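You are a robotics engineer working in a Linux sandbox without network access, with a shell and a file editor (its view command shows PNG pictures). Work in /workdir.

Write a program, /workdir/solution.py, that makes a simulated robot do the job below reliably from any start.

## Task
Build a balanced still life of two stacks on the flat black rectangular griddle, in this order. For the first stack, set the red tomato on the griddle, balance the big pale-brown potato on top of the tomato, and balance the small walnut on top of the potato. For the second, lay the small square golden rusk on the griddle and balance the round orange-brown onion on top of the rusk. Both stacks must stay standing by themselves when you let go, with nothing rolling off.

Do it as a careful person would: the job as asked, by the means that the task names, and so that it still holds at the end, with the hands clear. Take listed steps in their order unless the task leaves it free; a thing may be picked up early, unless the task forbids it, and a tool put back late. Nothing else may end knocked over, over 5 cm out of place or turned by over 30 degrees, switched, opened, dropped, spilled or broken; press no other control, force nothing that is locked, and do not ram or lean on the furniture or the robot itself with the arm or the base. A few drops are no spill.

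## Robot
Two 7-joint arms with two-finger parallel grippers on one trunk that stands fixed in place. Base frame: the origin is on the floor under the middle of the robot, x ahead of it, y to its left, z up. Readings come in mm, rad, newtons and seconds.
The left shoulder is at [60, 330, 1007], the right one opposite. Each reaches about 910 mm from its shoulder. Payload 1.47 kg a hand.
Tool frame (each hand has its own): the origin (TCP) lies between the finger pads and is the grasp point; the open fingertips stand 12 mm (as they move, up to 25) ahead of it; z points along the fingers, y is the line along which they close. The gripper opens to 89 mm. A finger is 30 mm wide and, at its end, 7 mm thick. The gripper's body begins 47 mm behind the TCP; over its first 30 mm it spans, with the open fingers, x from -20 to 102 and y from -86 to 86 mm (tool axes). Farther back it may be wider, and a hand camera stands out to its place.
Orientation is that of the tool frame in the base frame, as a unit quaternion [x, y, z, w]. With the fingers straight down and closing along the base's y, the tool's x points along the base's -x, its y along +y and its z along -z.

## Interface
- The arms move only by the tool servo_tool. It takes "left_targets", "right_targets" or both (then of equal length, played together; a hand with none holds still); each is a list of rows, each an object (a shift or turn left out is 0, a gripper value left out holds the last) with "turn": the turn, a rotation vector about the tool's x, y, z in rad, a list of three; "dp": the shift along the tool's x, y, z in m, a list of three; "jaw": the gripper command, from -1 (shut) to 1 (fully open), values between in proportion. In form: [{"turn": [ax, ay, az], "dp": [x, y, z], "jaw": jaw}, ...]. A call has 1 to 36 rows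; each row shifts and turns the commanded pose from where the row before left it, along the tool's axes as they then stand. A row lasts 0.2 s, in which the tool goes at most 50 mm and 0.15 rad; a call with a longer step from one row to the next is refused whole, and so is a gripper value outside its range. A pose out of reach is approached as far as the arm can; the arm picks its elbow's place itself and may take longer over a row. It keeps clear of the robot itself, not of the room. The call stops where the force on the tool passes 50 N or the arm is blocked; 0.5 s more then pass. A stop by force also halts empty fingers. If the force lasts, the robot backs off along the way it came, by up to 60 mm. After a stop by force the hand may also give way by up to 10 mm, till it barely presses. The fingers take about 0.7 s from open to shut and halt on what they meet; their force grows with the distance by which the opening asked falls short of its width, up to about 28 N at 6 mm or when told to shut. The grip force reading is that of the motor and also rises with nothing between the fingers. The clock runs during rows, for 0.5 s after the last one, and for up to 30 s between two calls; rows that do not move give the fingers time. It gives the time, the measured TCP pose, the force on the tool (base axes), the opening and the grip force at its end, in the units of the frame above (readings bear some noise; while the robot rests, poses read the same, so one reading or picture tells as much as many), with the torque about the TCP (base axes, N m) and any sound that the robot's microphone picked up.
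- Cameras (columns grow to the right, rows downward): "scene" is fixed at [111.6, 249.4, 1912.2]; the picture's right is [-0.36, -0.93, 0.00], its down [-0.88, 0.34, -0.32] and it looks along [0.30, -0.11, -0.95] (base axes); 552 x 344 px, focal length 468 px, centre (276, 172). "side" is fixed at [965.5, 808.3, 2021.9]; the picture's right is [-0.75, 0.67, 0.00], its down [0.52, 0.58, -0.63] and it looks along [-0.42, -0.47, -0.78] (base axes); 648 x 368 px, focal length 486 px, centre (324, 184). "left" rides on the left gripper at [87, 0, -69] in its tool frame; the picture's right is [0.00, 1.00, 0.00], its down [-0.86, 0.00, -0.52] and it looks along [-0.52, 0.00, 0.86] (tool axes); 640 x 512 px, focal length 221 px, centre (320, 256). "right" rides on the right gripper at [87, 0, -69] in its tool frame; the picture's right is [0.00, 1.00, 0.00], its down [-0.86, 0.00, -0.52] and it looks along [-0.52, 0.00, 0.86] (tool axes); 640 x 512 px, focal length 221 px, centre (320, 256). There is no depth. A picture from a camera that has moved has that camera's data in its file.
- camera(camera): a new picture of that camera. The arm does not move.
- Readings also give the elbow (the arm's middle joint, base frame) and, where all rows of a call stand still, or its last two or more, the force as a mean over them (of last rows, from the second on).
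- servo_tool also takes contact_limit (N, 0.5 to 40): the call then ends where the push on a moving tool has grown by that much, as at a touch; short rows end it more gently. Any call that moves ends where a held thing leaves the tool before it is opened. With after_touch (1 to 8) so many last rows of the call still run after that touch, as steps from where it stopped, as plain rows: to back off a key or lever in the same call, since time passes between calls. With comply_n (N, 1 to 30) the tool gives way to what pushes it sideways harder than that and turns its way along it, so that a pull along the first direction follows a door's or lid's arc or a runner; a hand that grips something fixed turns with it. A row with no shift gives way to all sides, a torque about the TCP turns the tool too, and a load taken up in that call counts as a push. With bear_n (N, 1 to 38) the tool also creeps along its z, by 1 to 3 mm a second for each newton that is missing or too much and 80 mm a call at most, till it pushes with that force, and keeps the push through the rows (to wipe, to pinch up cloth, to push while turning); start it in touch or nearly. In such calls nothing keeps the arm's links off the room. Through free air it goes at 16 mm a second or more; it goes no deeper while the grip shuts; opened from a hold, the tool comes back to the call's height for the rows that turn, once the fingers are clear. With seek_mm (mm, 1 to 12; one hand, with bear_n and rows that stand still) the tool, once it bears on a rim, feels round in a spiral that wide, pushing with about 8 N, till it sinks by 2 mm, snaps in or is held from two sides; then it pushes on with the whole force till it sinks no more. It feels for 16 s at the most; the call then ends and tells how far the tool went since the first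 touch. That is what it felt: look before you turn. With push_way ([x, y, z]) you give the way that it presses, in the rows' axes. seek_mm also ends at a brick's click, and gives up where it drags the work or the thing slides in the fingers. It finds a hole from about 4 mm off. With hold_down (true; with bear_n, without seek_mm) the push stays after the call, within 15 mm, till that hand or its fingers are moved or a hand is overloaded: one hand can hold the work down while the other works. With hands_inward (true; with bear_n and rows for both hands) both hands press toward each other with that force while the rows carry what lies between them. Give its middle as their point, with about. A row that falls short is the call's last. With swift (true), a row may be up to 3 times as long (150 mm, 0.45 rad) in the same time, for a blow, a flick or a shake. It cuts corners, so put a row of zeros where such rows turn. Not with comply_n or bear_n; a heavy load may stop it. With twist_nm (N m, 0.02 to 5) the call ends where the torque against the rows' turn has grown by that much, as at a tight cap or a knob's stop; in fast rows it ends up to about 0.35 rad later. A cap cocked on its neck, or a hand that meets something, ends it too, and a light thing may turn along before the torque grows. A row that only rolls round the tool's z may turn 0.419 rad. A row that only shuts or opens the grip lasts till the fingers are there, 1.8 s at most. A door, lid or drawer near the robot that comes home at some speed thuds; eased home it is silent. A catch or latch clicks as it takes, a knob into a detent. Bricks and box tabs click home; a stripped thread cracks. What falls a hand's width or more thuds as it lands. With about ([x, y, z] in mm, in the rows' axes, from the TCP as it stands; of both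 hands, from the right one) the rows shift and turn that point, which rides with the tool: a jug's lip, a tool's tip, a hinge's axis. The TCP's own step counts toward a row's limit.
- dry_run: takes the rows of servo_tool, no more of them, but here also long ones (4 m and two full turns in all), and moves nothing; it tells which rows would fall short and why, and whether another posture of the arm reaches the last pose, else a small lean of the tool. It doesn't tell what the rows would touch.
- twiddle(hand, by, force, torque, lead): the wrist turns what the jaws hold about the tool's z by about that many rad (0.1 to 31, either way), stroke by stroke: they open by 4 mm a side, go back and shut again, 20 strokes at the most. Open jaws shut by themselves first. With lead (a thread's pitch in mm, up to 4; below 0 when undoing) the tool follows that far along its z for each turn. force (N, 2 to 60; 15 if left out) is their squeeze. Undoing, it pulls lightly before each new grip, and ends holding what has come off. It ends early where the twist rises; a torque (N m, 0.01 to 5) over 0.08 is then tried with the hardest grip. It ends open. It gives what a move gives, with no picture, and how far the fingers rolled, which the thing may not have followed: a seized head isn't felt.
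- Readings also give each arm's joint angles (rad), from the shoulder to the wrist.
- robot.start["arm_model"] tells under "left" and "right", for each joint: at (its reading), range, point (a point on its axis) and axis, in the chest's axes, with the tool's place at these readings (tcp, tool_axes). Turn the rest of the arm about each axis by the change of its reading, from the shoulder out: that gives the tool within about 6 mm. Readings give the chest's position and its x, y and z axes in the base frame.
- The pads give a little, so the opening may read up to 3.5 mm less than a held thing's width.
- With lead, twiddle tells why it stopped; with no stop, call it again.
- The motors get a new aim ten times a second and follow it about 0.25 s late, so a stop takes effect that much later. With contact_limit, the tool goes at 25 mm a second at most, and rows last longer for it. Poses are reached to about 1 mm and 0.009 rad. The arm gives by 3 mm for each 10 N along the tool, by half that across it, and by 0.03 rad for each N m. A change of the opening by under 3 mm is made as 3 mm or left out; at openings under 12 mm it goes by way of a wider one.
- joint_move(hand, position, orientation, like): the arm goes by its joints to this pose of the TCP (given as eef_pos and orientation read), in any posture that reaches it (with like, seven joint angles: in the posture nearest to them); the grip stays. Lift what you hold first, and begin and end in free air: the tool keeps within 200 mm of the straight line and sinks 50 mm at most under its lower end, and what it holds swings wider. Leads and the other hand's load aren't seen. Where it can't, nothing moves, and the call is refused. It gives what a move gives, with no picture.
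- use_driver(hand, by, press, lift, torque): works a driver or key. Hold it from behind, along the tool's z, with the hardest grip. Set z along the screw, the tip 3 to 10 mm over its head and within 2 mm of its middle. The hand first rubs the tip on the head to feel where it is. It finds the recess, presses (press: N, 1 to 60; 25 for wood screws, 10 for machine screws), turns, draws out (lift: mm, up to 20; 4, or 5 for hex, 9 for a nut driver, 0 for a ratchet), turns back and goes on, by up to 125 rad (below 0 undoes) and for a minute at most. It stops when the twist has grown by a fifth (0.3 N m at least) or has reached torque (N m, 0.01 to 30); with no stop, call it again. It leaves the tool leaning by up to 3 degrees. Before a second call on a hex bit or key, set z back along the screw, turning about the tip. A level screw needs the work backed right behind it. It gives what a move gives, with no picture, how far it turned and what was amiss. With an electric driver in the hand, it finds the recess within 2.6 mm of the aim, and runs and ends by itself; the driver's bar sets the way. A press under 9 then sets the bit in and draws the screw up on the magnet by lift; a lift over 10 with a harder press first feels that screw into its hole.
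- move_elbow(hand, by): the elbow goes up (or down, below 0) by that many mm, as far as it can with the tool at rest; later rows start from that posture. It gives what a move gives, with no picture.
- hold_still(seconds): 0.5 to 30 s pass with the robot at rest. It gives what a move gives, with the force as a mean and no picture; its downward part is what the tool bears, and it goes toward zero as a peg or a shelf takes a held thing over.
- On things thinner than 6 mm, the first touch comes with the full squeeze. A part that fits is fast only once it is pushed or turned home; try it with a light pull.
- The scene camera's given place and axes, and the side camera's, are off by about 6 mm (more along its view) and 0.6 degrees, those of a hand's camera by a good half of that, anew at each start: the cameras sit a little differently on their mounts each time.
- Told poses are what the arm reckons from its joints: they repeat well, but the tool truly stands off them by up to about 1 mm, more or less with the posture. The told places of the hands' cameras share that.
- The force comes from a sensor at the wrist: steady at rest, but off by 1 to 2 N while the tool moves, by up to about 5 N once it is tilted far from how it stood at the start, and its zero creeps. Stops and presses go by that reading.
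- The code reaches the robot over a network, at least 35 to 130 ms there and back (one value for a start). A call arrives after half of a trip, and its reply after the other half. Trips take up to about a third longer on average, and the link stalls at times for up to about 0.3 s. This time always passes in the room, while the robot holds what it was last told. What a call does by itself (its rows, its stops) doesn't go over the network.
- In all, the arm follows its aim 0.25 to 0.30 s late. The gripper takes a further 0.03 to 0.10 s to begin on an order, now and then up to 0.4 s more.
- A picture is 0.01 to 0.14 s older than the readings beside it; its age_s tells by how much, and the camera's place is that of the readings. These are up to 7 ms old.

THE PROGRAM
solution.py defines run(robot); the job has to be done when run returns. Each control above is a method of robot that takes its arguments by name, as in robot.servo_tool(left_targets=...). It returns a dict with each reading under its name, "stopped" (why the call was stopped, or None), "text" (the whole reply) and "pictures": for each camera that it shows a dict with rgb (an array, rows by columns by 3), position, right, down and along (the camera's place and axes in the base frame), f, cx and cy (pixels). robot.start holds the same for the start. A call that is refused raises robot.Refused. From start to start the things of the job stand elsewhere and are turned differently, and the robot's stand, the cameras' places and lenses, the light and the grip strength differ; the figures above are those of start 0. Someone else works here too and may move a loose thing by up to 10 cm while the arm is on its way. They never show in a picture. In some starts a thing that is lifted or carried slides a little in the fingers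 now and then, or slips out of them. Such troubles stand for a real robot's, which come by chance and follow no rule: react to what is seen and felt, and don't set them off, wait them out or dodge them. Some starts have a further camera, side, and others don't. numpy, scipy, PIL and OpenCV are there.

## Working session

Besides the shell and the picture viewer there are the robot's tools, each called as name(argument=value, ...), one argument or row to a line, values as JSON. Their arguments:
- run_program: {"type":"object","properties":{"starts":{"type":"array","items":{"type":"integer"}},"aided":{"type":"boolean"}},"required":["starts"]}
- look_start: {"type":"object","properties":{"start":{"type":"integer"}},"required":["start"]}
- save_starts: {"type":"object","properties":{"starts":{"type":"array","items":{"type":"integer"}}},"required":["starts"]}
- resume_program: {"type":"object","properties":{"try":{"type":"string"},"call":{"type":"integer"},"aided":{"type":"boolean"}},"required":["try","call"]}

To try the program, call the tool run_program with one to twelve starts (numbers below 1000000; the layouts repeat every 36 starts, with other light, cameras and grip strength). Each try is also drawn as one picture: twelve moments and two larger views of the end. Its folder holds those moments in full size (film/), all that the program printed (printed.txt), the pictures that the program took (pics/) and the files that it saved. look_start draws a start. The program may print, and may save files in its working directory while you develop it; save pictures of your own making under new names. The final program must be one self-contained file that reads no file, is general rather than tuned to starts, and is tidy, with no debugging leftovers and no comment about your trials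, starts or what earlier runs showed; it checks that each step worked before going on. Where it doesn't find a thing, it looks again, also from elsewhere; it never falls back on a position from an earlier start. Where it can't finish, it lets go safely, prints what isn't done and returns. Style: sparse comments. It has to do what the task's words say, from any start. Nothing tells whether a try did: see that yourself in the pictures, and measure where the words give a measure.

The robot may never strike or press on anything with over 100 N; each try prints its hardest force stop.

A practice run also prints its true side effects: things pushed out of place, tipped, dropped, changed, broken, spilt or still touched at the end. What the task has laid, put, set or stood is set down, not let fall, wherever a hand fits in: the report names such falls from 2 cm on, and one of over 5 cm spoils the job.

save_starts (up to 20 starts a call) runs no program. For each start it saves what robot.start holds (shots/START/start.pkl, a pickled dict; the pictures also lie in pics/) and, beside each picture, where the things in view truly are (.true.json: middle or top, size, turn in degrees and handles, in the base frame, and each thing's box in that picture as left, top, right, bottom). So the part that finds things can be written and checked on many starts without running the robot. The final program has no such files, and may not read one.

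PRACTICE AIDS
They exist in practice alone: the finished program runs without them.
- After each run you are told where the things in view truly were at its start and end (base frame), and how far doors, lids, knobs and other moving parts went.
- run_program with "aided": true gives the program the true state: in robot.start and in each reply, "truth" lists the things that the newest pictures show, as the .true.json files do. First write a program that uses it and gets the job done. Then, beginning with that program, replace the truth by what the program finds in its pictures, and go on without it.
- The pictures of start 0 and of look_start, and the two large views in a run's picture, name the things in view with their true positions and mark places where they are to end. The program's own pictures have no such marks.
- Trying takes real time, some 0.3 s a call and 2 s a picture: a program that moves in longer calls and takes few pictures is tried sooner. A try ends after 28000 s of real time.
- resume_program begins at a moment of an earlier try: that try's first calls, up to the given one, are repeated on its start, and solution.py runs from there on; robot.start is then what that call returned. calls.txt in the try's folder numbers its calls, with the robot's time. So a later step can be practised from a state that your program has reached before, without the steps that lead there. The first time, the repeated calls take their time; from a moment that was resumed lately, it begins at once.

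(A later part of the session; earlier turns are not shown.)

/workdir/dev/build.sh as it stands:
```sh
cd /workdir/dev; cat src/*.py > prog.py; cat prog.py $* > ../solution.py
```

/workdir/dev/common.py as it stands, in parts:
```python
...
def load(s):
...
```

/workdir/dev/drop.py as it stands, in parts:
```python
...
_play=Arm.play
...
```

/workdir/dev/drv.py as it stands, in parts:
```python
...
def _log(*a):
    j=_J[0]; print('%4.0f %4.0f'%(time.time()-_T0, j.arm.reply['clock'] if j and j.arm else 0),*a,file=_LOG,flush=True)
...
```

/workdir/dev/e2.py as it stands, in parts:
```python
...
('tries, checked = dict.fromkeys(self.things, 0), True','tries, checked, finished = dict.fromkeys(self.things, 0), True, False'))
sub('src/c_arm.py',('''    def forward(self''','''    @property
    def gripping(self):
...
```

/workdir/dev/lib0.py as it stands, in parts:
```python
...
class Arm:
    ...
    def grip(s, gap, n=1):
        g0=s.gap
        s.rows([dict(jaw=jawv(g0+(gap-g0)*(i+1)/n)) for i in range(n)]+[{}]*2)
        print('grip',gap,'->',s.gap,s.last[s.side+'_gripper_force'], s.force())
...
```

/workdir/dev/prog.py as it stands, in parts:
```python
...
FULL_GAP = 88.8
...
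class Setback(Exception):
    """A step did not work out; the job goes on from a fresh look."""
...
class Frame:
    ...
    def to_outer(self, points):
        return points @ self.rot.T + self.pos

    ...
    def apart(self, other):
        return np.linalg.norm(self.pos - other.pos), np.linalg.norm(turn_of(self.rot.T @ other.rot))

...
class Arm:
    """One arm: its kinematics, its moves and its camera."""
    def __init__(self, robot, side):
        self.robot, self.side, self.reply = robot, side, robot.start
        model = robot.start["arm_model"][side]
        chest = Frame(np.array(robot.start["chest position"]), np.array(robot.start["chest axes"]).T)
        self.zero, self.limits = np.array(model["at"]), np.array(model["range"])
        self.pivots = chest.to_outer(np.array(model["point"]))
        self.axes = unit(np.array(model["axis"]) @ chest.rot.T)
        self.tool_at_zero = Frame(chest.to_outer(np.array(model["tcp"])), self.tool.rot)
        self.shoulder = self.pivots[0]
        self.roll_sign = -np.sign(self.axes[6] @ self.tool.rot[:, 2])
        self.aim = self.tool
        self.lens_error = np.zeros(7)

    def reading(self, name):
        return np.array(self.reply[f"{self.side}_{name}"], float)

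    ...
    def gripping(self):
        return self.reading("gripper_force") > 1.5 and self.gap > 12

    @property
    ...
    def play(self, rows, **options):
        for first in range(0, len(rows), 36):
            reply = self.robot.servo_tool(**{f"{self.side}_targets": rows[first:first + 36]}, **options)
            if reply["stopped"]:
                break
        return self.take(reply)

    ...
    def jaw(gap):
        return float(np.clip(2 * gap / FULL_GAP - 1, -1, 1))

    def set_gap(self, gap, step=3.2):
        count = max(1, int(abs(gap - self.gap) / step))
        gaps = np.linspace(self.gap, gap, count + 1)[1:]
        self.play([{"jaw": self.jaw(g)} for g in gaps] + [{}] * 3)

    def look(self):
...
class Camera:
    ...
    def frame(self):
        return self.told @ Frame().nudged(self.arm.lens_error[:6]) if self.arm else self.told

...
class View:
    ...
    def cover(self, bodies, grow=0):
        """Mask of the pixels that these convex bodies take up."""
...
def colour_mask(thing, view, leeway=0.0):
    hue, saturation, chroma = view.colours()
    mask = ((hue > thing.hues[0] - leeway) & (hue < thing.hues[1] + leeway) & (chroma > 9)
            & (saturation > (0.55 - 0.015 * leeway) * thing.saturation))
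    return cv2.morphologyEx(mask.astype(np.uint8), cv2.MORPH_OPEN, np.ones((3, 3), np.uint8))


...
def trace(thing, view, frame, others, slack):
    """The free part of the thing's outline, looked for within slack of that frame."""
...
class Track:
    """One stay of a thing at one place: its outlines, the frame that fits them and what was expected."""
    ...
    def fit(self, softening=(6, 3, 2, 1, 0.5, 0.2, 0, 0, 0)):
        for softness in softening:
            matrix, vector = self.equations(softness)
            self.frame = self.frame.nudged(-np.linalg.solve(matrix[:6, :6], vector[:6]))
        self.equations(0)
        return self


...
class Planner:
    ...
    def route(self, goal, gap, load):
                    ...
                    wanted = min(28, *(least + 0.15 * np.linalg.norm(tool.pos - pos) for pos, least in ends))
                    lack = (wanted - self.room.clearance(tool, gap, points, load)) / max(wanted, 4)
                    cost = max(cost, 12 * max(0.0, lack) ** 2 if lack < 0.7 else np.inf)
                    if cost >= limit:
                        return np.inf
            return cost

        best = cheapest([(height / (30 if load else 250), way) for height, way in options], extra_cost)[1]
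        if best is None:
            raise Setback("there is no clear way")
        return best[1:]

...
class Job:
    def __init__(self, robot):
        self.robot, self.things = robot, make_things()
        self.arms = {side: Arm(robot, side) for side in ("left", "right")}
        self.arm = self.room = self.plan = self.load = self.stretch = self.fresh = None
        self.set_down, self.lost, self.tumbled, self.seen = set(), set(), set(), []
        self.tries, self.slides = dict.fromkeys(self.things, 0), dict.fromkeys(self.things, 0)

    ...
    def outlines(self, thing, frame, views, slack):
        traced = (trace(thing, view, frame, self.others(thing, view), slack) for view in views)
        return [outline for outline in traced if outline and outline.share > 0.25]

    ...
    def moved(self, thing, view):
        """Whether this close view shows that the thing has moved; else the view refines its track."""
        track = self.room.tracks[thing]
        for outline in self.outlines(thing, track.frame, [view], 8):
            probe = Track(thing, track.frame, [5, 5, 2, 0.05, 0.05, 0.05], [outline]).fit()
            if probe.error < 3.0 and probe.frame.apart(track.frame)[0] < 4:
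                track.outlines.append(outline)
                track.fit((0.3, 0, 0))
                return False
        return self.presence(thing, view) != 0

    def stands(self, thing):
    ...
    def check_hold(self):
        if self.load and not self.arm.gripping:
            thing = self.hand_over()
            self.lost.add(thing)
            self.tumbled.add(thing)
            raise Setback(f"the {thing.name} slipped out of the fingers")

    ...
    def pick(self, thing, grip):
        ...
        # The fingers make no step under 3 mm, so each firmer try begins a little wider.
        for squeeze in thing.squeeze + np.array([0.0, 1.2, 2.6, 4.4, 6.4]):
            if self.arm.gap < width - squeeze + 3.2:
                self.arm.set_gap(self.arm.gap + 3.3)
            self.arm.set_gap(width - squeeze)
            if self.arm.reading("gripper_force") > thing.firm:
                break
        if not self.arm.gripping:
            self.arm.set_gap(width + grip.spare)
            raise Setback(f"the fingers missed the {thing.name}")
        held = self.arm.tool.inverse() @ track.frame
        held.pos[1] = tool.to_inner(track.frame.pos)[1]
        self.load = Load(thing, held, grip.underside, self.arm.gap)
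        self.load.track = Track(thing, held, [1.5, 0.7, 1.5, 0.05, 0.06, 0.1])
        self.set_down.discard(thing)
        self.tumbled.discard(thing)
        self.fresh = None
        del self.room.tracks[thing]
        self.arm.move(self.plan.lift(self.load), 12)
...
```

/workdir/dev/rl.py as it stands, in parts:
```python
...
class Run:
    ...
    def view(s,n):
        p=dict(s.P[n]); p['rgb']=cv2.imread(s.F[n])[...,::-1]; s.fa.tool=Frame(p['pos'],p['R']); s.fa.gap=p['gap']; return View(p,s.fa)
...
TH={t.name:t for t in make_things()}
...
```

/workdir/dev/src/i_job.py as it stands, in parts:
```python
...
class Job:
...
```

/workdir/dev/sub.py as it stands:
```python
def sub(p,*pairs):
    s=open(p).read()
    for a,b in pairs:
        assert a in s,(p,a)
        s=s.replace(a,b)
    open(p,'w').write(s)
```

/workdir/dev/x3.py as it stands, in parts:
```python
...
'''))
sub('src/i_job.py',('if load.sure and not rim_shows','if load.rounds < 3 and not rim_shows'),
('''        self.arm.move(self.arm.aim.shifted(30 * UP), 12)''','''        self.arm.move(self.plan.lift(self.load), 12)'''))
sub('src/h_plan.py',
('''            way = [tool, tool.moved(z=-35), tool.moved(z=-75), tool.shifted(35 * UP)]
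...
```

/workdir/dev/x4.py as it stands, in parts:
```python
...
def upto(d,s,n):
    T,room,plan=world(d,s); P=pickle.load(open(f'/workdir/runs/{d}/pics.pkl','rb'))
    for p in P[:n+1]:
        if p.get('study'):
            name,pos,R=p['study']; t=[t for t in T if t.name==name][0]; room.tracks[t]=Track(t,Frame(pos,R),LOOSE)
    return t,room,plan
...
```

run_program(
  starts=[33,69,357,1509,251,42],
  aided=true,
)

```text
start 33: the program ran to its end; ended at 510 s after 316 calls; force stops 0; side effects: none; picture: runs/048_start33/film.png
truly, at the start (base frame, mm): tomato middle [268.0, 255.0, 911.0], turned 0.0 degrees; iron griddle middle [550.0, 236.0, 901.0], turned 0.0 degrees; potato middle [291.0, 165.0, 914.0], turned -102.0 degrees; walnut middle [269.0, 336.0, 905.0], turned 0.0 degrees; hard rusk middle [661.0, 378.0, 902.0], turned -108.0 degrees; onion middle [835.0, 379.0, 920.0], turned -18.0 degrees; roaster lid middle [380.0, 506.0, 1005.0], turned -160.0 degrees; oval roaster middle [380.0, 506.0, 923.0], turned -160.0 degrees; oven knob middle [629.0, -310.0, 745.0], turned to -0.0 degrees (shut 0.0, open 210.0); front right ring knob middle [629.0, -235.0, 745.0], turned to -0.0 degrees (shut 0.0, open 180.0); back right ring knob middle [629.0, -160.0, 745.0], turned to -0.0 degrees (shut 0.0, open 180.0)
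truly, at the end (base frame, mm): tomato middle [440.0, 237.0, 915.0], turned 59.0 degrees; iron griddle middle [550.0, 236.0, 901.0], turned 0.0 degrees; potato middle [440.0, 232.0, 960.0], turned 73.0 degrees; walnut middle [444.0, 234.0, 997.0], turned 0.0 degrees; hard rusk middle [614.0, 233.0, 906.0], turned -29.0 degrees; onion middle [620.0, 231.0, 948.0], turned -10.0 degrees; roaster lid middle [380.0, 506.0, 1005.0], turned -160.0 degrees; oval roaster middle [380.0, 506.0, 923.0], turned -160.0 degrees
truly, parts that move: oven knob turns from 0 (shut) to 210 (open) degrees: -0 at the start, -0 to -0 on the way, -0 at the end; front right ring knob turns from 0 (shut) to 180 (open) degrees: -0 at the start, -0 to -0 on the way, -0 at the end; back right ring knob turns from 0 (shut) to 180 (open) degrees: -0 at the start, -0 to -0 on the way, -0 at the end; cooker igniter button slides from 0 (shut) to 5 (open) mm: -0 at the start, -0 to -0 on the way, -0 at the end; front left ring knob turns from 0 (shut) to 180 (open) degrees: -0 at the start, -0 to -0 on the way, -0 at the end; back left ring knob turns from 0 (shut) to 180 (open) degrees: -0 at the start, -0 to -0 on the way, -0 at the end
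Both stacks stand.

start 69: the program ran to its end; ended at 573 s after 336 calls; force stops 0; side effects: none; picture: runs/048_start69/film.png
truly, at the start (base frame, mm): tomato middle [268.0, 255.0, 911.0], turned 0.0 degrees; iron griddle middle [550.0, 236.0, 901.0], turned 0.0 degrees; potato middle [291.0, 165.0, 914.0], turned -102.0 degrees; walnut middle [269.0, 336.0, 905.0], turned 0.0 degrees; hard rusk middle [661.0, 378.0, 902.0], turned -108.0 degrees; onion middle [835.0, 379.0, 920.0], turned -18.0 degrees; roaster lid middle [380.0, 506.0, 1005.0], turned -160.0 degrees; oven knob middle [629.0, -310.0, 745.0], turned to -0.0 degrees (shut 0.0, open 210.0); oval roaster middle [380.0, 506.0, 923.0], turned -160.0 degrees; front right ring knob middle [629.0, -235.0, 745.0], turned to -0.0 degrees (shut 0.0, open 180.0); back right ring knob middle [629.0, -160.0, 745.0], turned to -0.0 degrees (shut 0.0, open 180.0)
truly, at the end (base frame, mm): tomato middle [440.0, 238.0, 915.0], turned 59.0 degrees; iron griddle middle [550.0, 236.0, 901.0], turned 0.0 degrees; potato middle [438.0, 235.0, 960.0], turned 75.0 degrees; walnut middle [442.0, 238.0, 997.0], turned -71.0 degrees; hard rusk middle [617.0, 237.0, 906.0], turned -30.0 degrees; onion middle [617.0, 238.0, 948.0], turned -60.0 degrees; roaster lid middle [380.0, 506.0, 1005.0], turned -160.0 degrees; oval roaster middle [380.0, 506.0, 923.0], turned -160.0 degrees
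truly, parts that move: oven knob turns from 0 (shut) to 210 (open) degrees: -0 at the start, -0 to -0 on the way, -0 at the end; front right ring knob turns from 0 (shut) to 180 (open) degrees: -0 at the start, -0 to -0 on the way, -0 at the end; back right ring knob turns from 0 (shut) to 180 (open) degrees: -0 at the start, -0 to -0 on the way, -0 at the end; cooker igniter button slides from 0 (shut) to 5 (open) mm: -0 at the start, -0 to -0 on the way, -0 at the end; front left ring knob turns from 0 (shut) to 180 (open) degrees: -0 at the start, -0 to -0 on the way, -0 at the end; back left ring knob turns from 0 (shut) to 180 (open) degrees: -0 at the start, -0 to -0 on the way, -0 at the end
Setback: the potato slipped out of the fingers
Both stacks stand.

start 357: the program ran to its end; ended at 532 s after 323 calls; force stops 0; side effects: none; picture: runs/048_start357/film.png
truly, at the start (base frame, mm): tomato middle [268.0, 255.0, 911.0], turned 0.0 degrees; iron griddle middle [550.0, 236.0, 901.0], turned 0.0 degrees; potato middle [291.0, 165.0, 914.0], turned -102.0 degrees; walnut middle [269.0, 336.0, 905.0], turned 0.0 degrees; hard rusk middle [661.0, 378.0, 902.0], turned -108.0 degrees; onion middle [835.0, 379.0, 920.0], turned -18.0 degrees; roaster lid middle [380.0, 506.0, 1005.0], turned -160.0 degrees; oval roaster middle [380.0, 506.0, 923.0], turned -160.0 degrees
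truly, at the end (base frame, mm): tomato middle [441.0, 236.0, 915.0], turned 62.0 degrees; iron griddle middle [550.0, 236.0, 901.0], turned 0.0 degrees; potato middle [440.0, 234.0, 961.0], turned 75.0 degrees; walnut middle [444.0, 237.0, 997.0], turned -58.0 degrees; hard rusk middle [619.0, 234.0, 906.0], turned -30.0 degrees; onion middle [619.0, 236.0, 948.0], turned -12.0 degrees; roaster lid middle [380.0, 506.0, 1005.0], turned -160.0 degrees; oval roaster middle [380.0, 506.0, 923.0], turned -160.0 degrees
truly, parts that move: cooker igniter button slides from 0 (shut) to 5 (open) mm: -0 at the start, -0 to -0 on the way, -0 at the end; front left ring knob turns from 0 (shut) to 180 (open) degrees: -0 at the start, -0 to -0 on the way, -0 at the end; back left ring knob turns from 0 (shut) to 180 (open) degrees: -0 at the start, -0 to -0 on the way, -0 at the end; back right ring knob turns from 0 (shut) to 180 (open) degrees: -0 at the start, -0 to -0 on the way, -0 at the end
Both stacks stand.

start 1509: the program ran to its end; ended at 601 s after 366 calls; force stops 0; side effects: none; picture: runs/048_start1509/film.png
truly, at the start (base frame, mm): tomato middle [268.0, 255.0, 911.0], turned 0.0 degrees; iron griddle middle [550.0, 236.0, 901.0], turned 0.0 degrees; potato middle [291.0, 165.0, 914.0], turned -102.0 degrees; walnut middle [269.0, 336.0, 905.0], turned 0.0 degrees; hard rusk middle [661.0, 378.0, 902.0], turned -108.0 degrees; onion middle [835.0, 379.0, 920.0], turned -18.0 degrees; roaster lid middle [380.0, 506.0, 1005.0], turned -160.0 degrees; oval roaster middle [380.0, 506.0, 923.0], turned -160.0 degrees; oven knob middle [629.0, -310.0, 745.0], turned to -0.0 degrees (shut 0.0, open 210.0); front right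 ring knob middle [629.0, -235.0, 745.0], turned to -0.0 degrees (shut 0.0, open 180.0); back right ring knob middle [629.0, -160.0, 745.0], turned to -0.0 degrees (shut 0.0, open 180.0)
truly, at the end (base frame, mm): tomato middle [440.0, 237.0, 915.0], turned 55.0 degrees; iron griddle middle [550.0, 236.0, 901.0], turned 0.0 degrees; potato middle [437.0, 233.0, 960.0], turned 76.0 degrees; walnut middle [440.0, 235.0, 997.0], turned -72.0 degrees; hard rusk middle [607.0, 235.0, 906.0], turned -28.0 degrees; onion middle [606.0, 235.0, 948.0], turned -13.0 degrees; roaster lid middle [380.0, 506.0, 1005.0], turned -160.0 degrees; oval roaster middle [380.0, 506.0, 923.0], turned -160.0 degrees
truly, parts that move: oven knob turns from 0 (shut) to 210 (open) degrees: -0 at the start, -0 to -0 on the way, -0 at the end; front right ring knob turns from 0 (shut) to 180 (open) degrees: -0 at the start, -0 to -0 on the way, -0 at the end; back right ring knob turns from 0 (shut) to 180 (open) degrees: -0 at the start, -0 to -0 on the way, -0 at the end; cooker igniter button slides from 0 (shut) to 5 (open) mm: -0 at the start, -0 to -0 on the way, -0 at the end; front left ring knob turns from 0 (shut) to 180 (open) degrees: -0 at the start, -0 to -0 on the way, -0 at the end; back left ring knob turns from 0 (shut) to 180 (open) degrees: -0 at the start, -0 to -0 on the way, -0 at the end
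Setback: the rusk is no longer where it was
Both stacks stand.

start 251: the program ran to its end; ended at 1233 s after 760 calls; force stops 0; side effects: walnut was dropped, not set down; picture: runs/048_start251/film.png
truly, at the start (base frame, mm): tomato middle [312.0, -73.0, 911.0], turned -117.0 degrees; iron griddle middle [520.0, -258.0, 901.0], turned -45.0 degrees; potato middle [265.0, -130.0, 914.0], turned -45.0 degrees; walnut middle [392.0, 11.0, 905.0], turned -45.0 degrees; hard rusk middle [748.0, -283.0, 902.0], turned 87.0 degrees; onion middle [825.0, -335.0, 920.0], turned 39.0 degrees; roaster lid middle [590.0, 53.0, 1005.0], turned 155.0 degrees; oval roaster middle [590.0, 53.0, 923.0], turned 155.0 degrees
truly, at the end (base frame, mm): tomato middle [441.0, -178.0, 915.0], turned -85.0 degrees; iron griddle middle [520.0, -258.0, 901.0], turned -45.0 degrees; potato middle [441.0, -174.0, 960.0], turned -61.0 degrees; walnut middle [435.0, -236.0, 906.0], turned -167.0 degrees; hard rusk middle [581.0, -320.0, 906.0], turned -15.0 degrees; onion middle [581.0, -320.0, 948.0], turned 45.0 degrees; roaster lid middle [590.0, 53.0, 1005.0], turned 155.0 degrees
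truly, parts that move: cooker igniter button slides from 0 (shut) to 5 (open) mm: -0 at the start, -0 to -0 on the way, -0 at the end; front left ring knob turns from 0 (shut) to 180 (open) degrees: -0 at the start, -0 to -0 on the way, -0 at the end; back left ring knob turns from 0 (shut) to 180 (open) degrees: -0 at the start, -0 to -0 on the way, -0 at the end; back right ring knob turns from 0 (shut) to 180 (open) degrees: -0 at the start, -0 to -0 on the way, -0 at the end; front right ring knob turns from 0 (shut) to 180 (open) degrees: -0 at the start, -0 to -0 on the way, -0 at the end
Setback: the walnut slipped out of the fingers
Setback: the walnut is no longer where it was
Setback: the walnut is no longer where it was
Setback: the walnut is no longer where it was
Setback: the walnut is no longer where it was
Setback: the walnut is no longer where it was
Setback: the walnut is no longer where it was
Setback: the walnut is no longer where it was
Setback: the walnut is no longer where it was
Not in place: walnut

start 42: the program ran to its end; ended at 512 s after 310 calls; force stops 0; side effects: none; picture: runs/048_start42/film.png
truly, at the start (base frame, mm): tomato middle [258.0, 297.0, 911.0], turned -46.0 degrees; iron griddle middle [550.0, 260.0, 901.0], turned 0.0 degrees; potato middle [262.0, 160.0, 914.0], turned -58.0 degrees; walnut middle [269.0, 360.0, 905.0], turned 0.0 degrees; hard rusk middle [694.0, 422.0, 902.0], turned -152.0 degrees; onion middle [814.0, 439.0, 920.0], turned -97.0 degrees; roaster lid middle [380.0, 530.0, 1005.0], turned -160.0 degrees; oval roaster middle [380.0, 530.0, 923.0], turned -160.0 degrees
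truly, at the end (base frame, mm): tomato middle [440.0, 259.0, 915.0], turned 63.0 degrees; iron griddle middle [550.0, 260.0, 901.0], turned 0.0 degrees; potato middle [437.0, 256.0, 960.0], turned 75.0 degrees; walnut middle [441.0, 257.0, 997.0], turned -59.0 degrees; hard rusk middle [608.0, 258.0, 906.0], turned -179.0 degrees; onion middle [608.0, 259.0, 948.0], turned -120.0 degrees; roaster lid middle [380.0, 530.0, 1005.0], turned -160.0 degrees; oval roaster middle [380.0, 530.0, 923.0], turned -160.0 degrees
truly, parts that move: cooker igniter button slides from 0 (shut) to 5 (open) mm: -0 at the start, -0 to -0 on the way, -0 at the end; front left ring knob turns from 0 (shut) to 180 (open) degrees: -0 at the start, -0 to -0 on the way, -0 at the end; back left ring knob turns from 0 (shut) to 180 (open) degrees: -0 at the start, -0 to -0 on the way, -0 at the end; back right ring knob turns from 0 (shut) to 180 (open) degrees: -0 at the start, -0 to -0 on the way, -0 at the end
Both stacks stand.
```

```bash
cd /workdir/runs; sed -n '/study.*walnut/,$p' 048_start251/log.txt | grep -v "elbow" | sed 's/^ *[0-9]* *//; s/lean \[.*| / /; s/np.float64//' | cut -c1-165 | head -44; echo; for s in 33 69 357 1509; do echo "== $s"; sed -n '/grasp potato/,/release potato/p' 048_start$s/log.txt | grep "grasp\|set_gap\|FAIL\|weigh_up" | head -7 | sed 's/^ *[0-9]* *//; s/lean \[.*| / /; s/np.float64//; s/ at .*grip/ grip/; s/turn 0.*//' | cut -c1-110; done
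```

```text
234 study #51 True walnut at [392.  11. 905.] err [-0.   0.4  0.1] dyaw -1 tilt 1/0 n3 e1.09 lean 1 
234 grasp walnut spin -23 tilt 34 roll 0 spare 16 hold (0.0, 0.0) turn 0 of 1 flat [ 438.7 -178.5  982.6]
240 moved #52 False walnut at [392.  11. 905.] err [0.1 0.5 0.2] dyaw -1 tilt 1/0 n4 e1.13
242 moved #53 False walnut at [392.  11. 905.] err [0.1 0.4 0.3] dyaw -1 tilt 1/0 n5 e1.08
245 moved #54 False walnut at [392.  11. 905.] err [0.2 0.4 0.3] dyaw -1 tilt 1/0 n6 e1.16
247 set_gap 30.6 -> 34.8 F 19.2
249 weigh_up #55 at [393.  13. 934.] err [ 0.9 -0.2 -0.5] dyaw -3 tilt 4/0 e1.78 sh 0.60 grip [-4.   0.6 20.6] F18.6 gap 34.8
249 route from 952 via [962] -> [ 381. -204. 1052.]
250 travel SETBACK the walnut slipped out of the fingers
294 study #71 False walnut at [392.  13. 905.] err [ 76.9  65.9 -90.1] dyaw 29 tilt 4/58 n0 einf LOST walnut 
294 locate SETBACK the walnut is not to be seen
302 move FAIL [ 447. -166. 1038.]  stopped in row 12 (right hand): the held thing left the tool; the commanded pose is now the measured one
306 travel SETBACK the arm did not get there (stopped in row 12 (right hand): the held thing left the tool; the commanded pose is now the measured one)
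366 study #90 True walnut at [ 435. -236.  907.] err [-0.2 -0.   0.9] dyaw -3 tilt 127/123 n4 e1.46 lean 7 
366 grasp walnut spin -127 tilt -17 roll 0 spare 16 hold (0.0, 0.0) turn 7 of 7 flat [ 438.7 -178.5  982.6]
382 moved #91 False walnut at [ 435. -236.  907.] err [-0.2 -0.1  1. ] dyaw -4 tilt 126/123 n5 e1.58
385 moved #92 False walnut at [ 435. -236.  907.] err [-0.2 -0.2  1.1] dyaw -5 tilt 125/123 n6 e1.46
387 moved #93 True walnut at [ 435. -236.  907.] err [-0.2 -0.2  1.1] dyaw -5 tilt 125/123 n6 e1.46
387 pick SETBACK the walnut is no longer where it was
418 study #98 True walnut at [ 435. -236.  907.] err [-0.5  0.1  1.3] dyaw -4 tilt 127/123 n4 e1.25 lean 6 
436 study #101 True potato at [ 441. -174.  961.] err [-0.3 -0.1  0.9] dyaw 0 tilt 6/9 n3 e1.22 lean 6 REL [-4.   0.3 45. ] yaw 24 tilt 9/7
455 study #105 True walnut at [ 435. -236.  907.] err [-0.4  0.1  1. ] dyaw -7 tilt 128/123 n4 e1.36 lean 6 
455 grasp walnut spin -117 tilt -17 roll 0 spare 16 hold (0.0, 0.0) turn 6 of 6 flat [ 439.  -179.2  982.9]
471 moved #106 False walnut at [ 435. -236.  907.] err [-0.3  0.   1. ] dyaw -7 tilt 128/123 n5 e1.35
474 moved #107 False walnut at [ 435. -236.  907.] err [-0.3 -0.1  1.1] dyaw -7 tilt 128/123 n6 e1.34
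476 moved #108 True walnut at [ 435. -236.  907.] err [-0.3 -0.1  1.1] dyaw -7 tilt 128/123 n6 e1.34
476 pick SETBACK the walnut is no longer where it was
507 study #113 True walnut at [ 435. -236.  907.] err [-0.4  0.   1.2] dyaw -4 tilt 128/123 n4 e1.41 lean 6 
525 study #116 True potato at [ 441. -174.  961.] err [-0.4 -0.2  0.9] dyaw 0 tilt 6/9 n3 e1.39 lean 6 REL [-4.   0.3 45. ] yaw 24 tilt 9/7
544 study #120 True walnut at [ 435. -236.  907.] err [-0.3  0.1  1.1] dyaw -3 tilt 126/123 n4 e1.25 lean 6 
544 grasp walnut spin -126 tilt -17 roll 0 spare 16 hold (0.0, 0.0) turn 6 of 6 flat [ 438.8 -179.4  982.9]
561 moved #121 False walnut at [ 435. -236.  907.] err [-0.3  0.   1.1] dyaw -4 tilt 126/123 n5 e1.33
563 moved #122 False walnut at [ 435. -236.  907.] err [-0.3 -0.1  1.2] dyaw -4 tilt 126/123 n6 e1.39
566 moved #123 True walnut at [ 435. -236.  907.] err [-0.3 -0.1  1.2] dyaw -4 tilt 126/123 n6 e1.39
566 pick SETBACK the walnut is no longer where it was
596 study #128 True walnut at [ 435. -236.  907.] err [-0.3  0.2  1.1] dyaw -6 tilt 127/123 n4 e1.51 lean 6 
612 study #131 True potato at [ 441. -174.  961.] err [-0.4 -0.1  1. ] dyaw 0 tilt 7/9 n3 e1.51 lean 7 REL [-4.   0.3 45. ] yaw 24 tilt 9/7
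631 study #135 True walnut at [ 435. -236.  907.] err [-0.5  0.   1.1] dyaw -6 tilt 127/123 n4 e1.34 lean 5 
631 grasp walnut spin -116 tilt -17 roll 0 spare 16 hold (0.0, 0.0) turn 0 of 5 flat [ 439.3 -179.   983. ]
646 moved #136 False walnut at [ 435. -236.  907.] err [-0.4 -0.   1.1] dyaw -7 tilt 126/123 n5 e1.32
648 moved #137 False walnut at [ 435. -236.  907.] err [-0.4 -0.1  1.1] dyaw -7 tilt 126/123 n6 e1.34
651 moved #138 True walnut at [ 435. -236.  907.] err [-0.4 -0.1  1.1] dyaw -7 tilt 126/123 n6 e1.34
651 pick SETBACK the walnut is no longer where it was
682 study #143 True walnut at [ 435. -236.  907.] err [-0.4  0.1  1.1] dyaw -6 tilt 128/123 n4 e1.44 lean 6 

== 33
190 grasp potato spin -59 tilt 0 roll 0 spare 10 hold (0.0, (7.916000000000004)) 
201 set_gap 49.6 -> 56.5 F 22.2
203 weigh_up #40 grip [-1.   0.1 14.8] F21.4 gap 56.5
213 weigh_up #41 grip [-0.8  0.3 14.7] F22.1 gap 56.5
216 weigh_up #42 grip [-0.6  0.6 14.6] F22.1 gap 56.5
227 weigh_up #43 grip [-0.5  0.5 14.7] F16.1 gap 56.0
== 69
190 grasp potato spin -59 tilt 0 roll 0 spare 10 hold (0.0, (7.916000000000004)) 
201 set_gap 49.6 -> 56.8 F 27.3
202 move FAIL [291. 166. 959.]  stopped in row 5 (left hand): the held thing left the tool; the commanded pose
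272 grasp potato spin -56 tilt -17 roll 0 spare 16 hold (0.0, (7.916000000000004)) 
286 set_gap 49.9 -> 56.3 F 26.6
287 weigh_up #55 grip [-1.   0.7 14.1] F27.3 gap 56.3
297 weigh_up #56 grip [-1.1  0.9 13.8] F27.3 gap 56.3
== 357
233 grasp potato spin -58 tilt 0 roll 0 spare 16 hold (0.0, 0.0) 
244 set_gap 49.9 -> 56.7 F 25.7
246 weigh_up #47 grip [-1.6  0.6  5.9] F25.5 gap 56.7
255 weigh_up #48 grip [-1.5  0.7  5.9] F17.4 gap 56.1
258 weigh_up #49 grip [-1.5  0.7  5.9] F16.1 gap 56.1
268 weigh_up #50 grip [-1.5  0.7  5.9] F16.8 gap 56.1
== 1509
200 grasp potato spin -59 tilt -17 roll 0 spare 16 hold (0.0, (7.916000000000004)) 
213 set_gap 50.0 -> 56.5 F 17.9
215 weigh_up #41 grip [-2.2  0.6 14.3] F17.9 gap 56.5
225 weigh_up #42 grip [-2.   0.7 14.1] F18.0 gap 56.5
228 weigh_up #43 grip [-2.1  0.6 14.2] F18.2 gap 56.5
239 weigh_up #44 grip [-2.1  0.5 14.4] F18.3 gap 56.5
```

```bash
cd /workdir/dev; cat > t_251.py <<'E'
from rl import *
R=Run('048_start251'); ims=[]
for n in (54,55,56,58,92,93):
    im=cv2.imread(R.F[n])[130:470,150:490]; im=cv2.resize(im,(240,240),interpolation=cv2.INTER_AREA); cv2.putText(im,'%d gap %.1f'%(n,R.P[n]['gap']),(2,14),0,0.5,(0,255,0),1); ims.append(im)
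cv2.imwrite('v.png',np.hstack(ims))
t=TH['walnut']; nm,p,r=R.P[90]['study']; F=Frame(p,r)
for n in (91,92,93):
    v=R.view(n); o=trace(t,v,F,[],8); cover=v.cover([F.to_outer(t.shape)]); shown=cover&v.unhidden
    print(n,o and round(o.share,2),'colour',(shown&colour_mask(t,v,7.0)).sum()/shown.sum())
    if o:
        pr=Track(t,F,[5,5,2,.05,.05,.05],[o]).fit(); print('   ',pr.error,pr.frame.apart(F))
E
python t_251.py; grep -n -A42 "^def trace" prog.py | cut -d- -f2- | cut -c1-130
```

```text
91 1.0 colour 1.0
    1.6056749506648604 (np.float64(3.4238353466018006), np.float64(0.03778432824827711))
92 1.0 colour 0.9983731019522777
    1.3533736772135025 (np.float64(2.171851106007364), np.float64(0.08344123076227597))
93 0.24 colour 0.9793747985820174
    1.7506767072246519 (np.float64(0.6885053693041397), np.float64(0.04996503258784645))
651:def trace(thing, view, frame, others, slack):
    """The free part of the thing's outline, looked for within slack of that frame."""
    depth = view.camera.frame.to_inner(frame.pos)[2]
    if depth < 50:
        return None
    scale = view.camera.f / depth
    body = [frame.to_outer(thing.shape)]
    free = view.unhidden & (1 - view.cover(others, 3)) & view.cover(body, int(slack * scale) + 7)
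    free[[0, -1]], free[:, [0, -1]] = 0, 0
    count, labels = cv2.connectedComponents(colour_mask(thing, view, 7.0) & free, connectivity=4)
    overlap = np.bincount(labels[view.cover(body) > 0], minlength=count + 1)[1:]
    if overlap.max() < 25:
        return None
    blob = (labels == overlap.argmax() + 1).astype(np.uint8)
    contour = max(cv2.findContours(blob, cv2.RETR_EXTERNAL, cv2.CHAIN_APPROX_NONE)[0], key=len)[:, 0]
    smooth = ndimage.gaussian_filter1d(contour.astype(float), 2.5, axis=0, mode="wrap")
    outward = unit((np.roll(smooth, 1, axis=0) - np.roll(smooth, -1, axis=0))[:, ::-1] * [1, -1] + 1e-9)
    offsets = np.arange(-5, 5.01, 0.25)
    probes = (smooth[:, None] + offsets[:, None] * outward[:, None]).astype(np.float32)
    warmth = cv2.remap(view.balanced() @ np.float32([1, 0, -1]), probes, None, cv2.INTER_LINEAR)
    fall = -ndimage.gaussian_filter(warmth, (1.0, 2.5), order=(0, 1), mode=("wrap", "nearest")) * 4
    peak = offsets[fall.argmax(1)]
    weight = np.maximum(fall - 0.5 * fall.max(1, keepdims=True), 0) * (abs(offsets - peak[:, None]) < 2) + 1e-9
    edge = smooth + outward * (weight @ offsets / weight.sum(1))[:, None]
    good = (fall.max(1) > 3.5) & (abs(peak) < 3.6) & (cv2.erode(free, np.ones((5, 5)))[tuple(contour.T[::-1])] > 0)
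    if good.sum() < 15:
        return None
    hull = cv2.convexHull(edge[good].astype(np.float32))
    inset = np.array([cv2.pointPolygonTest(hull, tuple(point), True) for point in edge[good]])
    points = edge[good][inset < 0.6 + 0.3 * scale]
    share = min(1.0, len(points) / (2.8 * thing.width * scale))
    return Outline(view.camera, view.camera.sights(points[::len(points) // 130 + 1]), share)


class Track:
    """One stay of a thing at one place: its outlines, the frame that fits them and what was expected."""

    def __init__(self, thing, frame, spread, outlines=()):
        self.thing, self.frame, self.expected = thing, frame, frame
        self.spread, self.outlines = np.array(spread), list(outlines)
        self.cost = self.error = np.inf

    @property
```

View /workdir/dev/v.png

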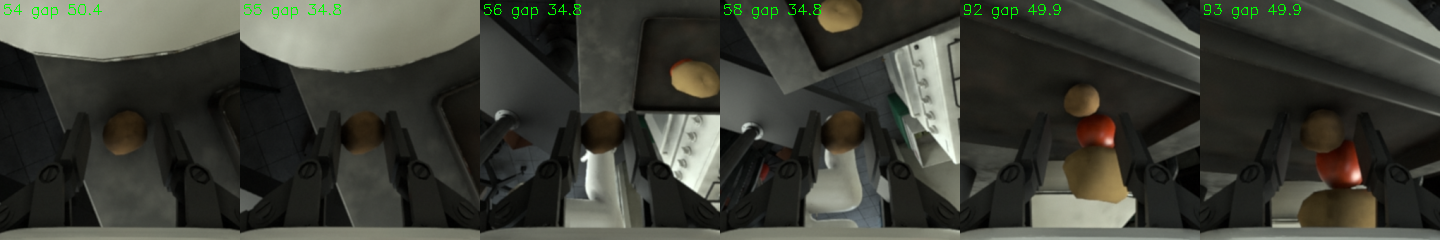

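```bash
cd /workdir/dev; python - <<'E'
from sub import sub
sub('src/c_arm.py',
("""        self.aim = self.tool
        self.lens_error""","""        self.aim, self.asked = self.tool, FULL_GAP
        self.lens_error"""),
("""        return self.reading("gripper_force") > 1.5 and self.gap > 12
""","""        \"\"\"The force alone won't tell, for it can dip while the fingers are still held apart.\"\"\"
        return self.gap > 12 and (self.reading("gripper_force") > 1.5 or self.gap > self.asked + 1.5)
"""),
("""        self.play([{"jaw": self.jaw(g)} for g in gaps] + [{}] * 3)
""","""        self.asked = gap
        self.play([{"jaw": self.jaw(g)} for g in gaps] + [{}] * 3)

    def keeps_hold(self):
        \"\"\"Whether something is in the fingers; they close a little further on what may have worked loose.\"\"\"
        if not self.gripping:
            self.set_gap(self.asked - 3.3, np.inf)
        return self.gripping
"""))
sub('src/h_plan.py',
("""        if best is None:
            raise Setback("there is no clear way")""","""        if best is None:
            self.failed.append(goal)
            raise Setback("there is no clear way")"""))
sub('src/i_job.py',
("""self.seen = set(), set(), set(), []
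""","""self.seen, self.alarms = set(), set(), set(), [], []
"""),
("""        for outline in self.outlines(thing, track.frame, [view], 8):
            probe""","""        outlines = self.outlines(thing, track.frame, [view], 8)
        for outline in outlines:
            probe"""),
("""        return self.presence(thing, view) != 0
""","""        # Alarms at this same place have proved false, since the thing was found there again.
        false_alarms = sum(np.linalg.norm(track.frame.pos - place) < 3 for place in self.alarms)
        presence = self.presence(thing, view)
        if (presence < 0 and false_alarms < 2) or (presence > 0 and outlines and not false_alarms):
            self.alarms.append(track.frame.pos)
            return True
        return False
"""),
("""        if self.load and not self.arm.gripping:
            thing""","""        if self.load and not self.arm.keeps_hold():
            thing"""),
("""            self.arm.set_gap(width + grip.spare)
            raise""","""            self.arm.set_gap(width + grip.spare)
            self.plan.failed.append(tool)
            raise"""))
E
sh build.sh drv.py; cat drop.py; grep -n "gripping\|asked" prog.py; awk 'length>120' prog.py
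```

```text
# ---- injected drops: each thing is let go once, somewhere on its first carry
_DROP={'tomato':1,'potato':1,'walnut':1,'rusk':1,'onion':1}
_RNG=np.random.default_rng()
_play=Arm.play
def _p(self,rows,**o):
    j=_J[0]
    if j.load and _DROP.get(j.load.thing.name) and len(rows)>6 and 'dp' in rows[3] and np.linalg.norm(rows[3]['dp'])>.008:
        _DROP[j.load.thing.name]-=1; k=int(_RNG.integers(1,len(rows)-3)); rows=[dict(r) for r in rows[:k+3]]; rows[k]['jaw']=self.jaw(self.gap+12)
        _play(self,rows,**o); self.reply['stopped']='injected'; self.aim=self.tool; _log('INJECT drop',j.load.thing.name,self.tool.pos); return False
    return _play(self,rows,**o)
Arm.play=_p
271:        self.aim, self.asked = self.tool, FULL_GAP
286:    def gripping(self):
288:        return self.gap > 12 and (self.reading("gripper_force") > 1.5 or self.gap > self.asked + 1.5)
447:        self.asked = gap
452:        if not self.gripping:
453:            self.set_gap(self.asked - 3.3, np.inf)
454:        return self.gripping
788:    """Upright, unless another pose fits clearly better; less is asked if the thing may have tumbled."""
1563:        if not self.arm.gripping:
1576:        if not self.arm.gripping or self.weigh_up(self.arm.look()):
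```

```bash
cd /workdir/dev; python - <<'E'
import pickle
for d,a,b in (('047_start70',36,39),('048_start69',39,42),('041_start357',39,43),('041_start272',27,30),('020_start57',38,43),('048_start251',69,73)):
    P=pickle.load(open(f'/workdir/runs/{d}/pics.pkl','rb')); print(d,[(n,P[n]['tag'][:5],P[n]['gap'],P[n]['held']) for n in range(a,b)])
from sub import sub
sub('src/i_job.py',("if not self.arm.gripping or self.weigh_up","if not self.arm.keeps_hold() or self.weigh_up"))
sub('drop.py',("_play(self,rows,**o); self.reply['stopped']='injected'","_play(self,rows+[{'jaw':self.jaw(self.asked)},{}],**o); self.reply['stopped']='injected'"))
open('drv.py','a').write('''_kh=Arm.keeps_hold
def _k(a):
    f,g,k=a.reading('gripper_force'),a.gap,a.asked; r=_kh(a)
    if f<2.5 or a.reply['stopped'] or not r: _log('HOLD F%.1f gap %.1f asked %.1f -> %s'%(f,g,k,r))
    return r
Arm.keeps_hold=_k
''')
open('slide.py','w').write('''
_SL={'tomato':1,'potato':1,'walnut':1,'rusk':1,'onion':1}
_wu=Job.weigh_up
def _w(j,v):
    r=_wu(j,v)
    if _SL[j.load.thing.name]: _SL[j.load.thing.name]-=1; _log('INJECT slide'); return True
    return r
Job.weigh_up=_w
''')
E
sh build.sh drv.py slide.py
```

```text
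047_start70 [(36, 'pick', 74.5, None), (37, 'searc', 48.5, None), (38, 'views', 48.5, None)]
048_start69 [(39, 'pick', 68.3, None), (40, 'searc', 50.1, None), (41, 'views', 50.1, None)]
041_start357 [(39, 'pick', 82.3, None), (40, 'deliv', 60.9, 'potato'), (41, 'searc', 58.0, None), (42, 'views', 58.0, None)]
041_start272 [(27, 'pick', 62.8, None), (28, 'deliv', 45.5, 'tomato'), (29, 'lay', 45.2, 'tomato')]
020_start57 [(38, 'pick', 74.8, None), (39, 'pick', 74.8, None), (40, 'deliv', 49.6, 'potato'), (41, 'searc', 49.6, None), (42, 'views', 49.6, None)]
048_start251 [(69, 'sweep', 32.4, None), (70, 'views', 31.9, None), (71, 'views', 31.9, None), (72, 'views', 31.9, None)]
```

run_program(
  starts=[251,29,11],
  aided=true,
)

```text
start 251: the program ran to its end; ended at 1106 s after 653 calls; force stops 0; side effects: none; picture: runs/049_start251/film.png
truly, at the start (base frame, mm): tomato middle [312.0, -73.0, 911.0], turned -117.0 degrees; iron griddle middle [520.0, -258.0, 901.0], turned -45.0 degrees; potato middle [265.0, -130.0, 914.0], turned -45.0 degrees; walnut middle [392.0, 11.0, 905.0], turned -45.0 degrees; hard rusk middle [748.0, -283.0, 902.0], turned 87.0 degrees; onion middle [825.0, -335.0, 920.0], turned 39.0 degrees; roaster lid middle [590.0, 53.0, 1005.0], turned 155.0 degrees; oval roaster middle [590.0, 53.0, 923.0], turned 155.0 degrees
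truly, at the end (base frame, mm): tomato middle [442.0, -179.0, 915.0], turned -97.0 degrees; iron griddle middle [520.0, -258.0, 901.0], turned -45.0 degrees; potato middle [443.0, -175.0, 960.0], turned -74.0 degrees; walnut middle [441.0, -178.0, 997.0], turned -13.0 degrees; hard rusk middle [560.0, -298.0, 906.0], turned 164.0 degrees; onion middle [559.0, -303.0, 948.0], turned 122.0 degrees; roaster lid middle [590.0, 53.0, 1005.0], turned 155.0 degrees
truly, parts that move: cooker igniter button slides from 0 (shut) to 5 (open) mm: -0 at the start, -0 to -0 on the way, -0 at the end; front left ring knob turns from 0 (shut) to 180 (open) degrees: -0 at the start, -0 to -0 on the way, -0 at the end; back left ring knob turns from 0 (shut) to 180 (open) degrees: -0 at the start, -0 to -0 on the way, -0 at the end; back right ring knob turns from 0 (shut) to 180 (open) degrees: -0 at the start, -0 to -0 on the way, -0 at the end
Setback: the tomato slid in the fingers
Setback: the potato slid in the fingers
Setback: the potato slid in the fingers
Setback: the walnut slid in the fingers
Setback: the walnut is no longer where it was
Setback: the rusk slid in the fingers
Setback: the onion slid in the fingers
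Both stacks stand.

start 29: the program ran to its end; ended at 1000 s after 631 calls; force stops 0; side effects: none; picture: runs/049_start29/film.png
truly, at the start (base frame, mm): tomato middle [405.0, 27.0, 911.0], turned -45.0 degrees; iron griddle middle [592.0, -186.0, 901.0], turned -45.0 degrees; potato middle [346.0, -55.0, 914.0], turned 53.0 degrees; walnut middle [464.0, 83.0, 905.0], turned -45.0 degrees; hard rusk middle [796.0, -185.0, 902.0], turned -174.0 degrees; onion middle [895.0, -277.0, 920.0], turned -66.0 degrees; roaster lid middle [663.0, 125.0, 1005.0], turned 155.0 degrees
truly, at the end (base frame, mm): tomato middle [516.0, -105.0, 915.0], turned -74.0 degrees; iron griddle middle [592.0, -186.0, 901.0], turned -45.0 degrees; potato middle [516.0, -102.0, 960.0], turned -45.0 degrees; walnut middle [516.0, -108.0, 997.0], turned -45.0 degrees; hard rusk middle [634.0, -240.0, 906.0], turned -165.0 degrees; onion middle [634.0, -241.0, 948.0], turned 30.0 degrees; roaster lid middle [663.0, 125.0, 1005.0], turned 155.0 degrees
truly, parts that move: front left ring knob turns from 0 (shut) to 180 (open) degrees: -0 at the start, -0 to -0 on the way, -0 at the end; back left ring knob turns from 0 (shut) to 180 (open) degrees: -0 at the start, -0 to -0 on the way, -0 at the end; cooker igniter button slides from 0 (shut) to 5 (open) mm: -0 at the start, -0 to -0 on the way, -0 at the end; back right ring knob turns from 0 (shut) to 180 (open) degrees: -0 at the start, -0 to -0 on the way, -0 at the end
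Setback: the tomato slid in the fingers
Setback: the potato slid in the fingers
Setback: the walnut slid in the fingers
Setback: the rusk slid in the fingers
Setback: the rusk slid in the fingers
Setback: the onion slid in the fingers
Both stacks stand.

start 11: the program ran to its end; ended at 896 s after 567 calls; force stops 0; side effects: none; picture: runs/049_start11/film.png
truly, at the start (base frame, mm): tomato middle [263.0, 276.0, 911.0], turned -175.0 degrees; iron griddle middle [550.0, 279.0, 901.0], turned 0.0 degrees; potato middle [276.0, 179.0, 914.0], turned -29.0 degrees; walnut middle [269.0, 379.0, 905.0], turned 0.0 degrees; hard rusk middle [650.0, 439.0, 902.0], turned 0.0 degrees; onion middle [836.0, 411.0, 920.0], turned 95.0 degrees; roaster lid middle [380.0, 549.0, 1005.0], turned -160.0 degrees; oval roaster middle [380.0, 549.0, 923.0], turned -160.0 degrees
truly, at the end (base frame, mm): tomato middle [442.0, 274.0, 915.0], turned -121.0 degrees; iron griddle middle [550.0, 279.0, 901.0], turned 0.0 degrees; potato middle [445.0, 276.0, 960.0], turned -104.0 degrees; walnut middle [440.0, 274.0, 997.0], turned -89.0 degrees; hard rusk middle [620.0, 276.0, 906.0], turned 59.0 degrees; onion middle [620.0, 275.0, 948.0], turned 104.0 degrees; roaster lid middle [380.0, 549.0, 1005.0], turned -160.0 degrees; oval roaster middle [380.0, 549.0, 923.0], turned -160.0 degrees
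truly, parts that move: cooker igniter button slides from 0 (shut) to 5 (open) mm: -0 at the start, -0 to -0 on the way, -0 at the end; front left ring knob turns from 0 (shut) to 180 (open) degrees: -0 at the start, -0 to -0 on the way, -0 at the end; back left ring knob turns from 0 (shut) to 180 (open) degrees: -0 at the start, -0 to -0 on the way, -0 at the end
Setback: the tomato slid in the fingers
Setback: the potato slid in the fingers
Setback: the walnut slid in the fingers
Setback: the rusk slid in the fingers
Setback: the onion slid in the fingers
Both stacks stand.
```

```bash
cd /workdir/runs; for s in 251 29 11; do echo "== $s"; grep "grasp\|SLID\|HOLD\|FAIL\|moved.*True" 049_start$s/log.txt | sed 's/^ *[0-9]* *//; s/lean \[.*| / /; s/np.float64//; s/ at .*grip/ grip/; s/ turn .*//; s/roll 0 spare//; s/hold (0.0, 0.0)//; s/grasp //; s/ err.*//' | cut -c1-75 | tr '\n' ';'; echo; done; sed -n '/INJECT/,/release/p' 049_start251/log.txt | grep touch_down | cut -c1-140 | head -5
```

```text
== 251
88 tomato spin 4 tilt 0  16 ;168 tomato spin 22 tilt 0  16 ;233 potato spin -82 tilt 0  16 ;323 potato spin 98 tilt 0  16 ;344 weigh_up #59 SLID UNSURE grip [ 0.8  0.5 31.4] F19.3 gap 53.3;389 potato spin -82 tilt -17  16 ;463 walnut spin -23 tilt 34  16 ;558 walnut spin 137 tilt -17  16 ;572 moved #91 True walnut at [392.  11. 905.];651 walnut spin -70 tilt 0  16 ;725 rusk spin 63 tilt 25  16 ;760 weigh_up #120 SLID UNSURE grip [-7.2 -0.3 18.4] F5.0 gap 36.0;844 rusk spin -116 tilt -17  16 ;907 onion spin -30 tilt 25  16 ;1014 onion spin -28 tilt 42  16 ;
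== 29
89 tomato spin 20 tilt 0  16 ;162 tomato spin -7 tilt 0  16 ;230 potato spin 16 tilt 0  10 ;333 potato spin 16 tilt -17  16 ;403 walnut spin -31 tilt 25  16 ;497 walnut spin -11 tilt 25  16 ;566 rusk spin -5 tilt 25  16 ;648 rusk spin 14 tilt 25  16 ;678 weigh_up #112 SLID UNSURE grip [-6.1  0.3 18.3] F17.8 gap 36.0;752 rusk spin 14 tilt 25  16 ;814 onion spin -29 tilt 51  16 ;904 onion spin -30 tilt 51  16 ;
== 11
106 tomato spin 131 tilt 14  16 ;183 tomato spin -27 tilt -17  16 ;254 potato spin 13 tilt 0  16 ;338 potato spin 10 tilt -17  16 ;410 walnut spin -95 tilt -17  16 ;502 walnut spin 84 tilt 34  16 ;576 rusk spin -10 tilt 14  16 ;653 rusk spin -100 tilt 0  16 ;711 onion spin -16 tilt 34  16 ;807 onion spin 4 tilt 34  10 ;
 268  133 touch_down True off [-0.3  0.8  0.4] F [-1.  -1.  -1.  -0.9 -1.  -0.8 -0.8 -0.8 -0.9 -0.9 -0.9 -1.  -0.9 -0.9 -0.8 -0.8 -0.8 -0.6 
 519  281 touch_down True off [0.4 0.1 0.4] F [-1.8 -1.8 -1.7 -1.6 -1.9 -1.7 -1.8 -1.7 -1.6 -1.6 -1.4 -1.6 -1.6 -1.8 -1.7 -1.7 -1.7 -1. ]
 939  506 touch_down True off [-0.4 -0.2  0.2] F [-0.6 -0.5 -0.5 -0.5 -0.4 -0.5 -0.4 -0.4 -0.3 -0.5 -0.5 -0.4 -0.4 -0.5 -0.5 -0.4 -0.5 -0.4 
1418  785 touch_down True off [-0.1  0.2  0.7] F [-0.5 -0.4 -0.4 -0.5 -0.5 -0.4 -0.4 -0.4 -0.5 -0.5 -0.6 -0.3 -0.2 -0.3 -0.3 -0.3 -0.1  0.7]
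1699  944 touch_down True off [-0.1 -0.7  0.4] F [-1.7 -1.6 -1.6 -1.4 -1.4 -1.3 -1.5 -1.5 -1.4 -1.6 -1.5 -1.4 -1.4 -1.4 -1.4 -1.6 -1.6 -0.3]
```

```bash
cd /workdir/dev; cp -r src src_049; sh build.sh drv.py drop.py; python -c "import ast;ast.parse(open('/workdir/solution.py').read())"
```

```text
(no output)
```

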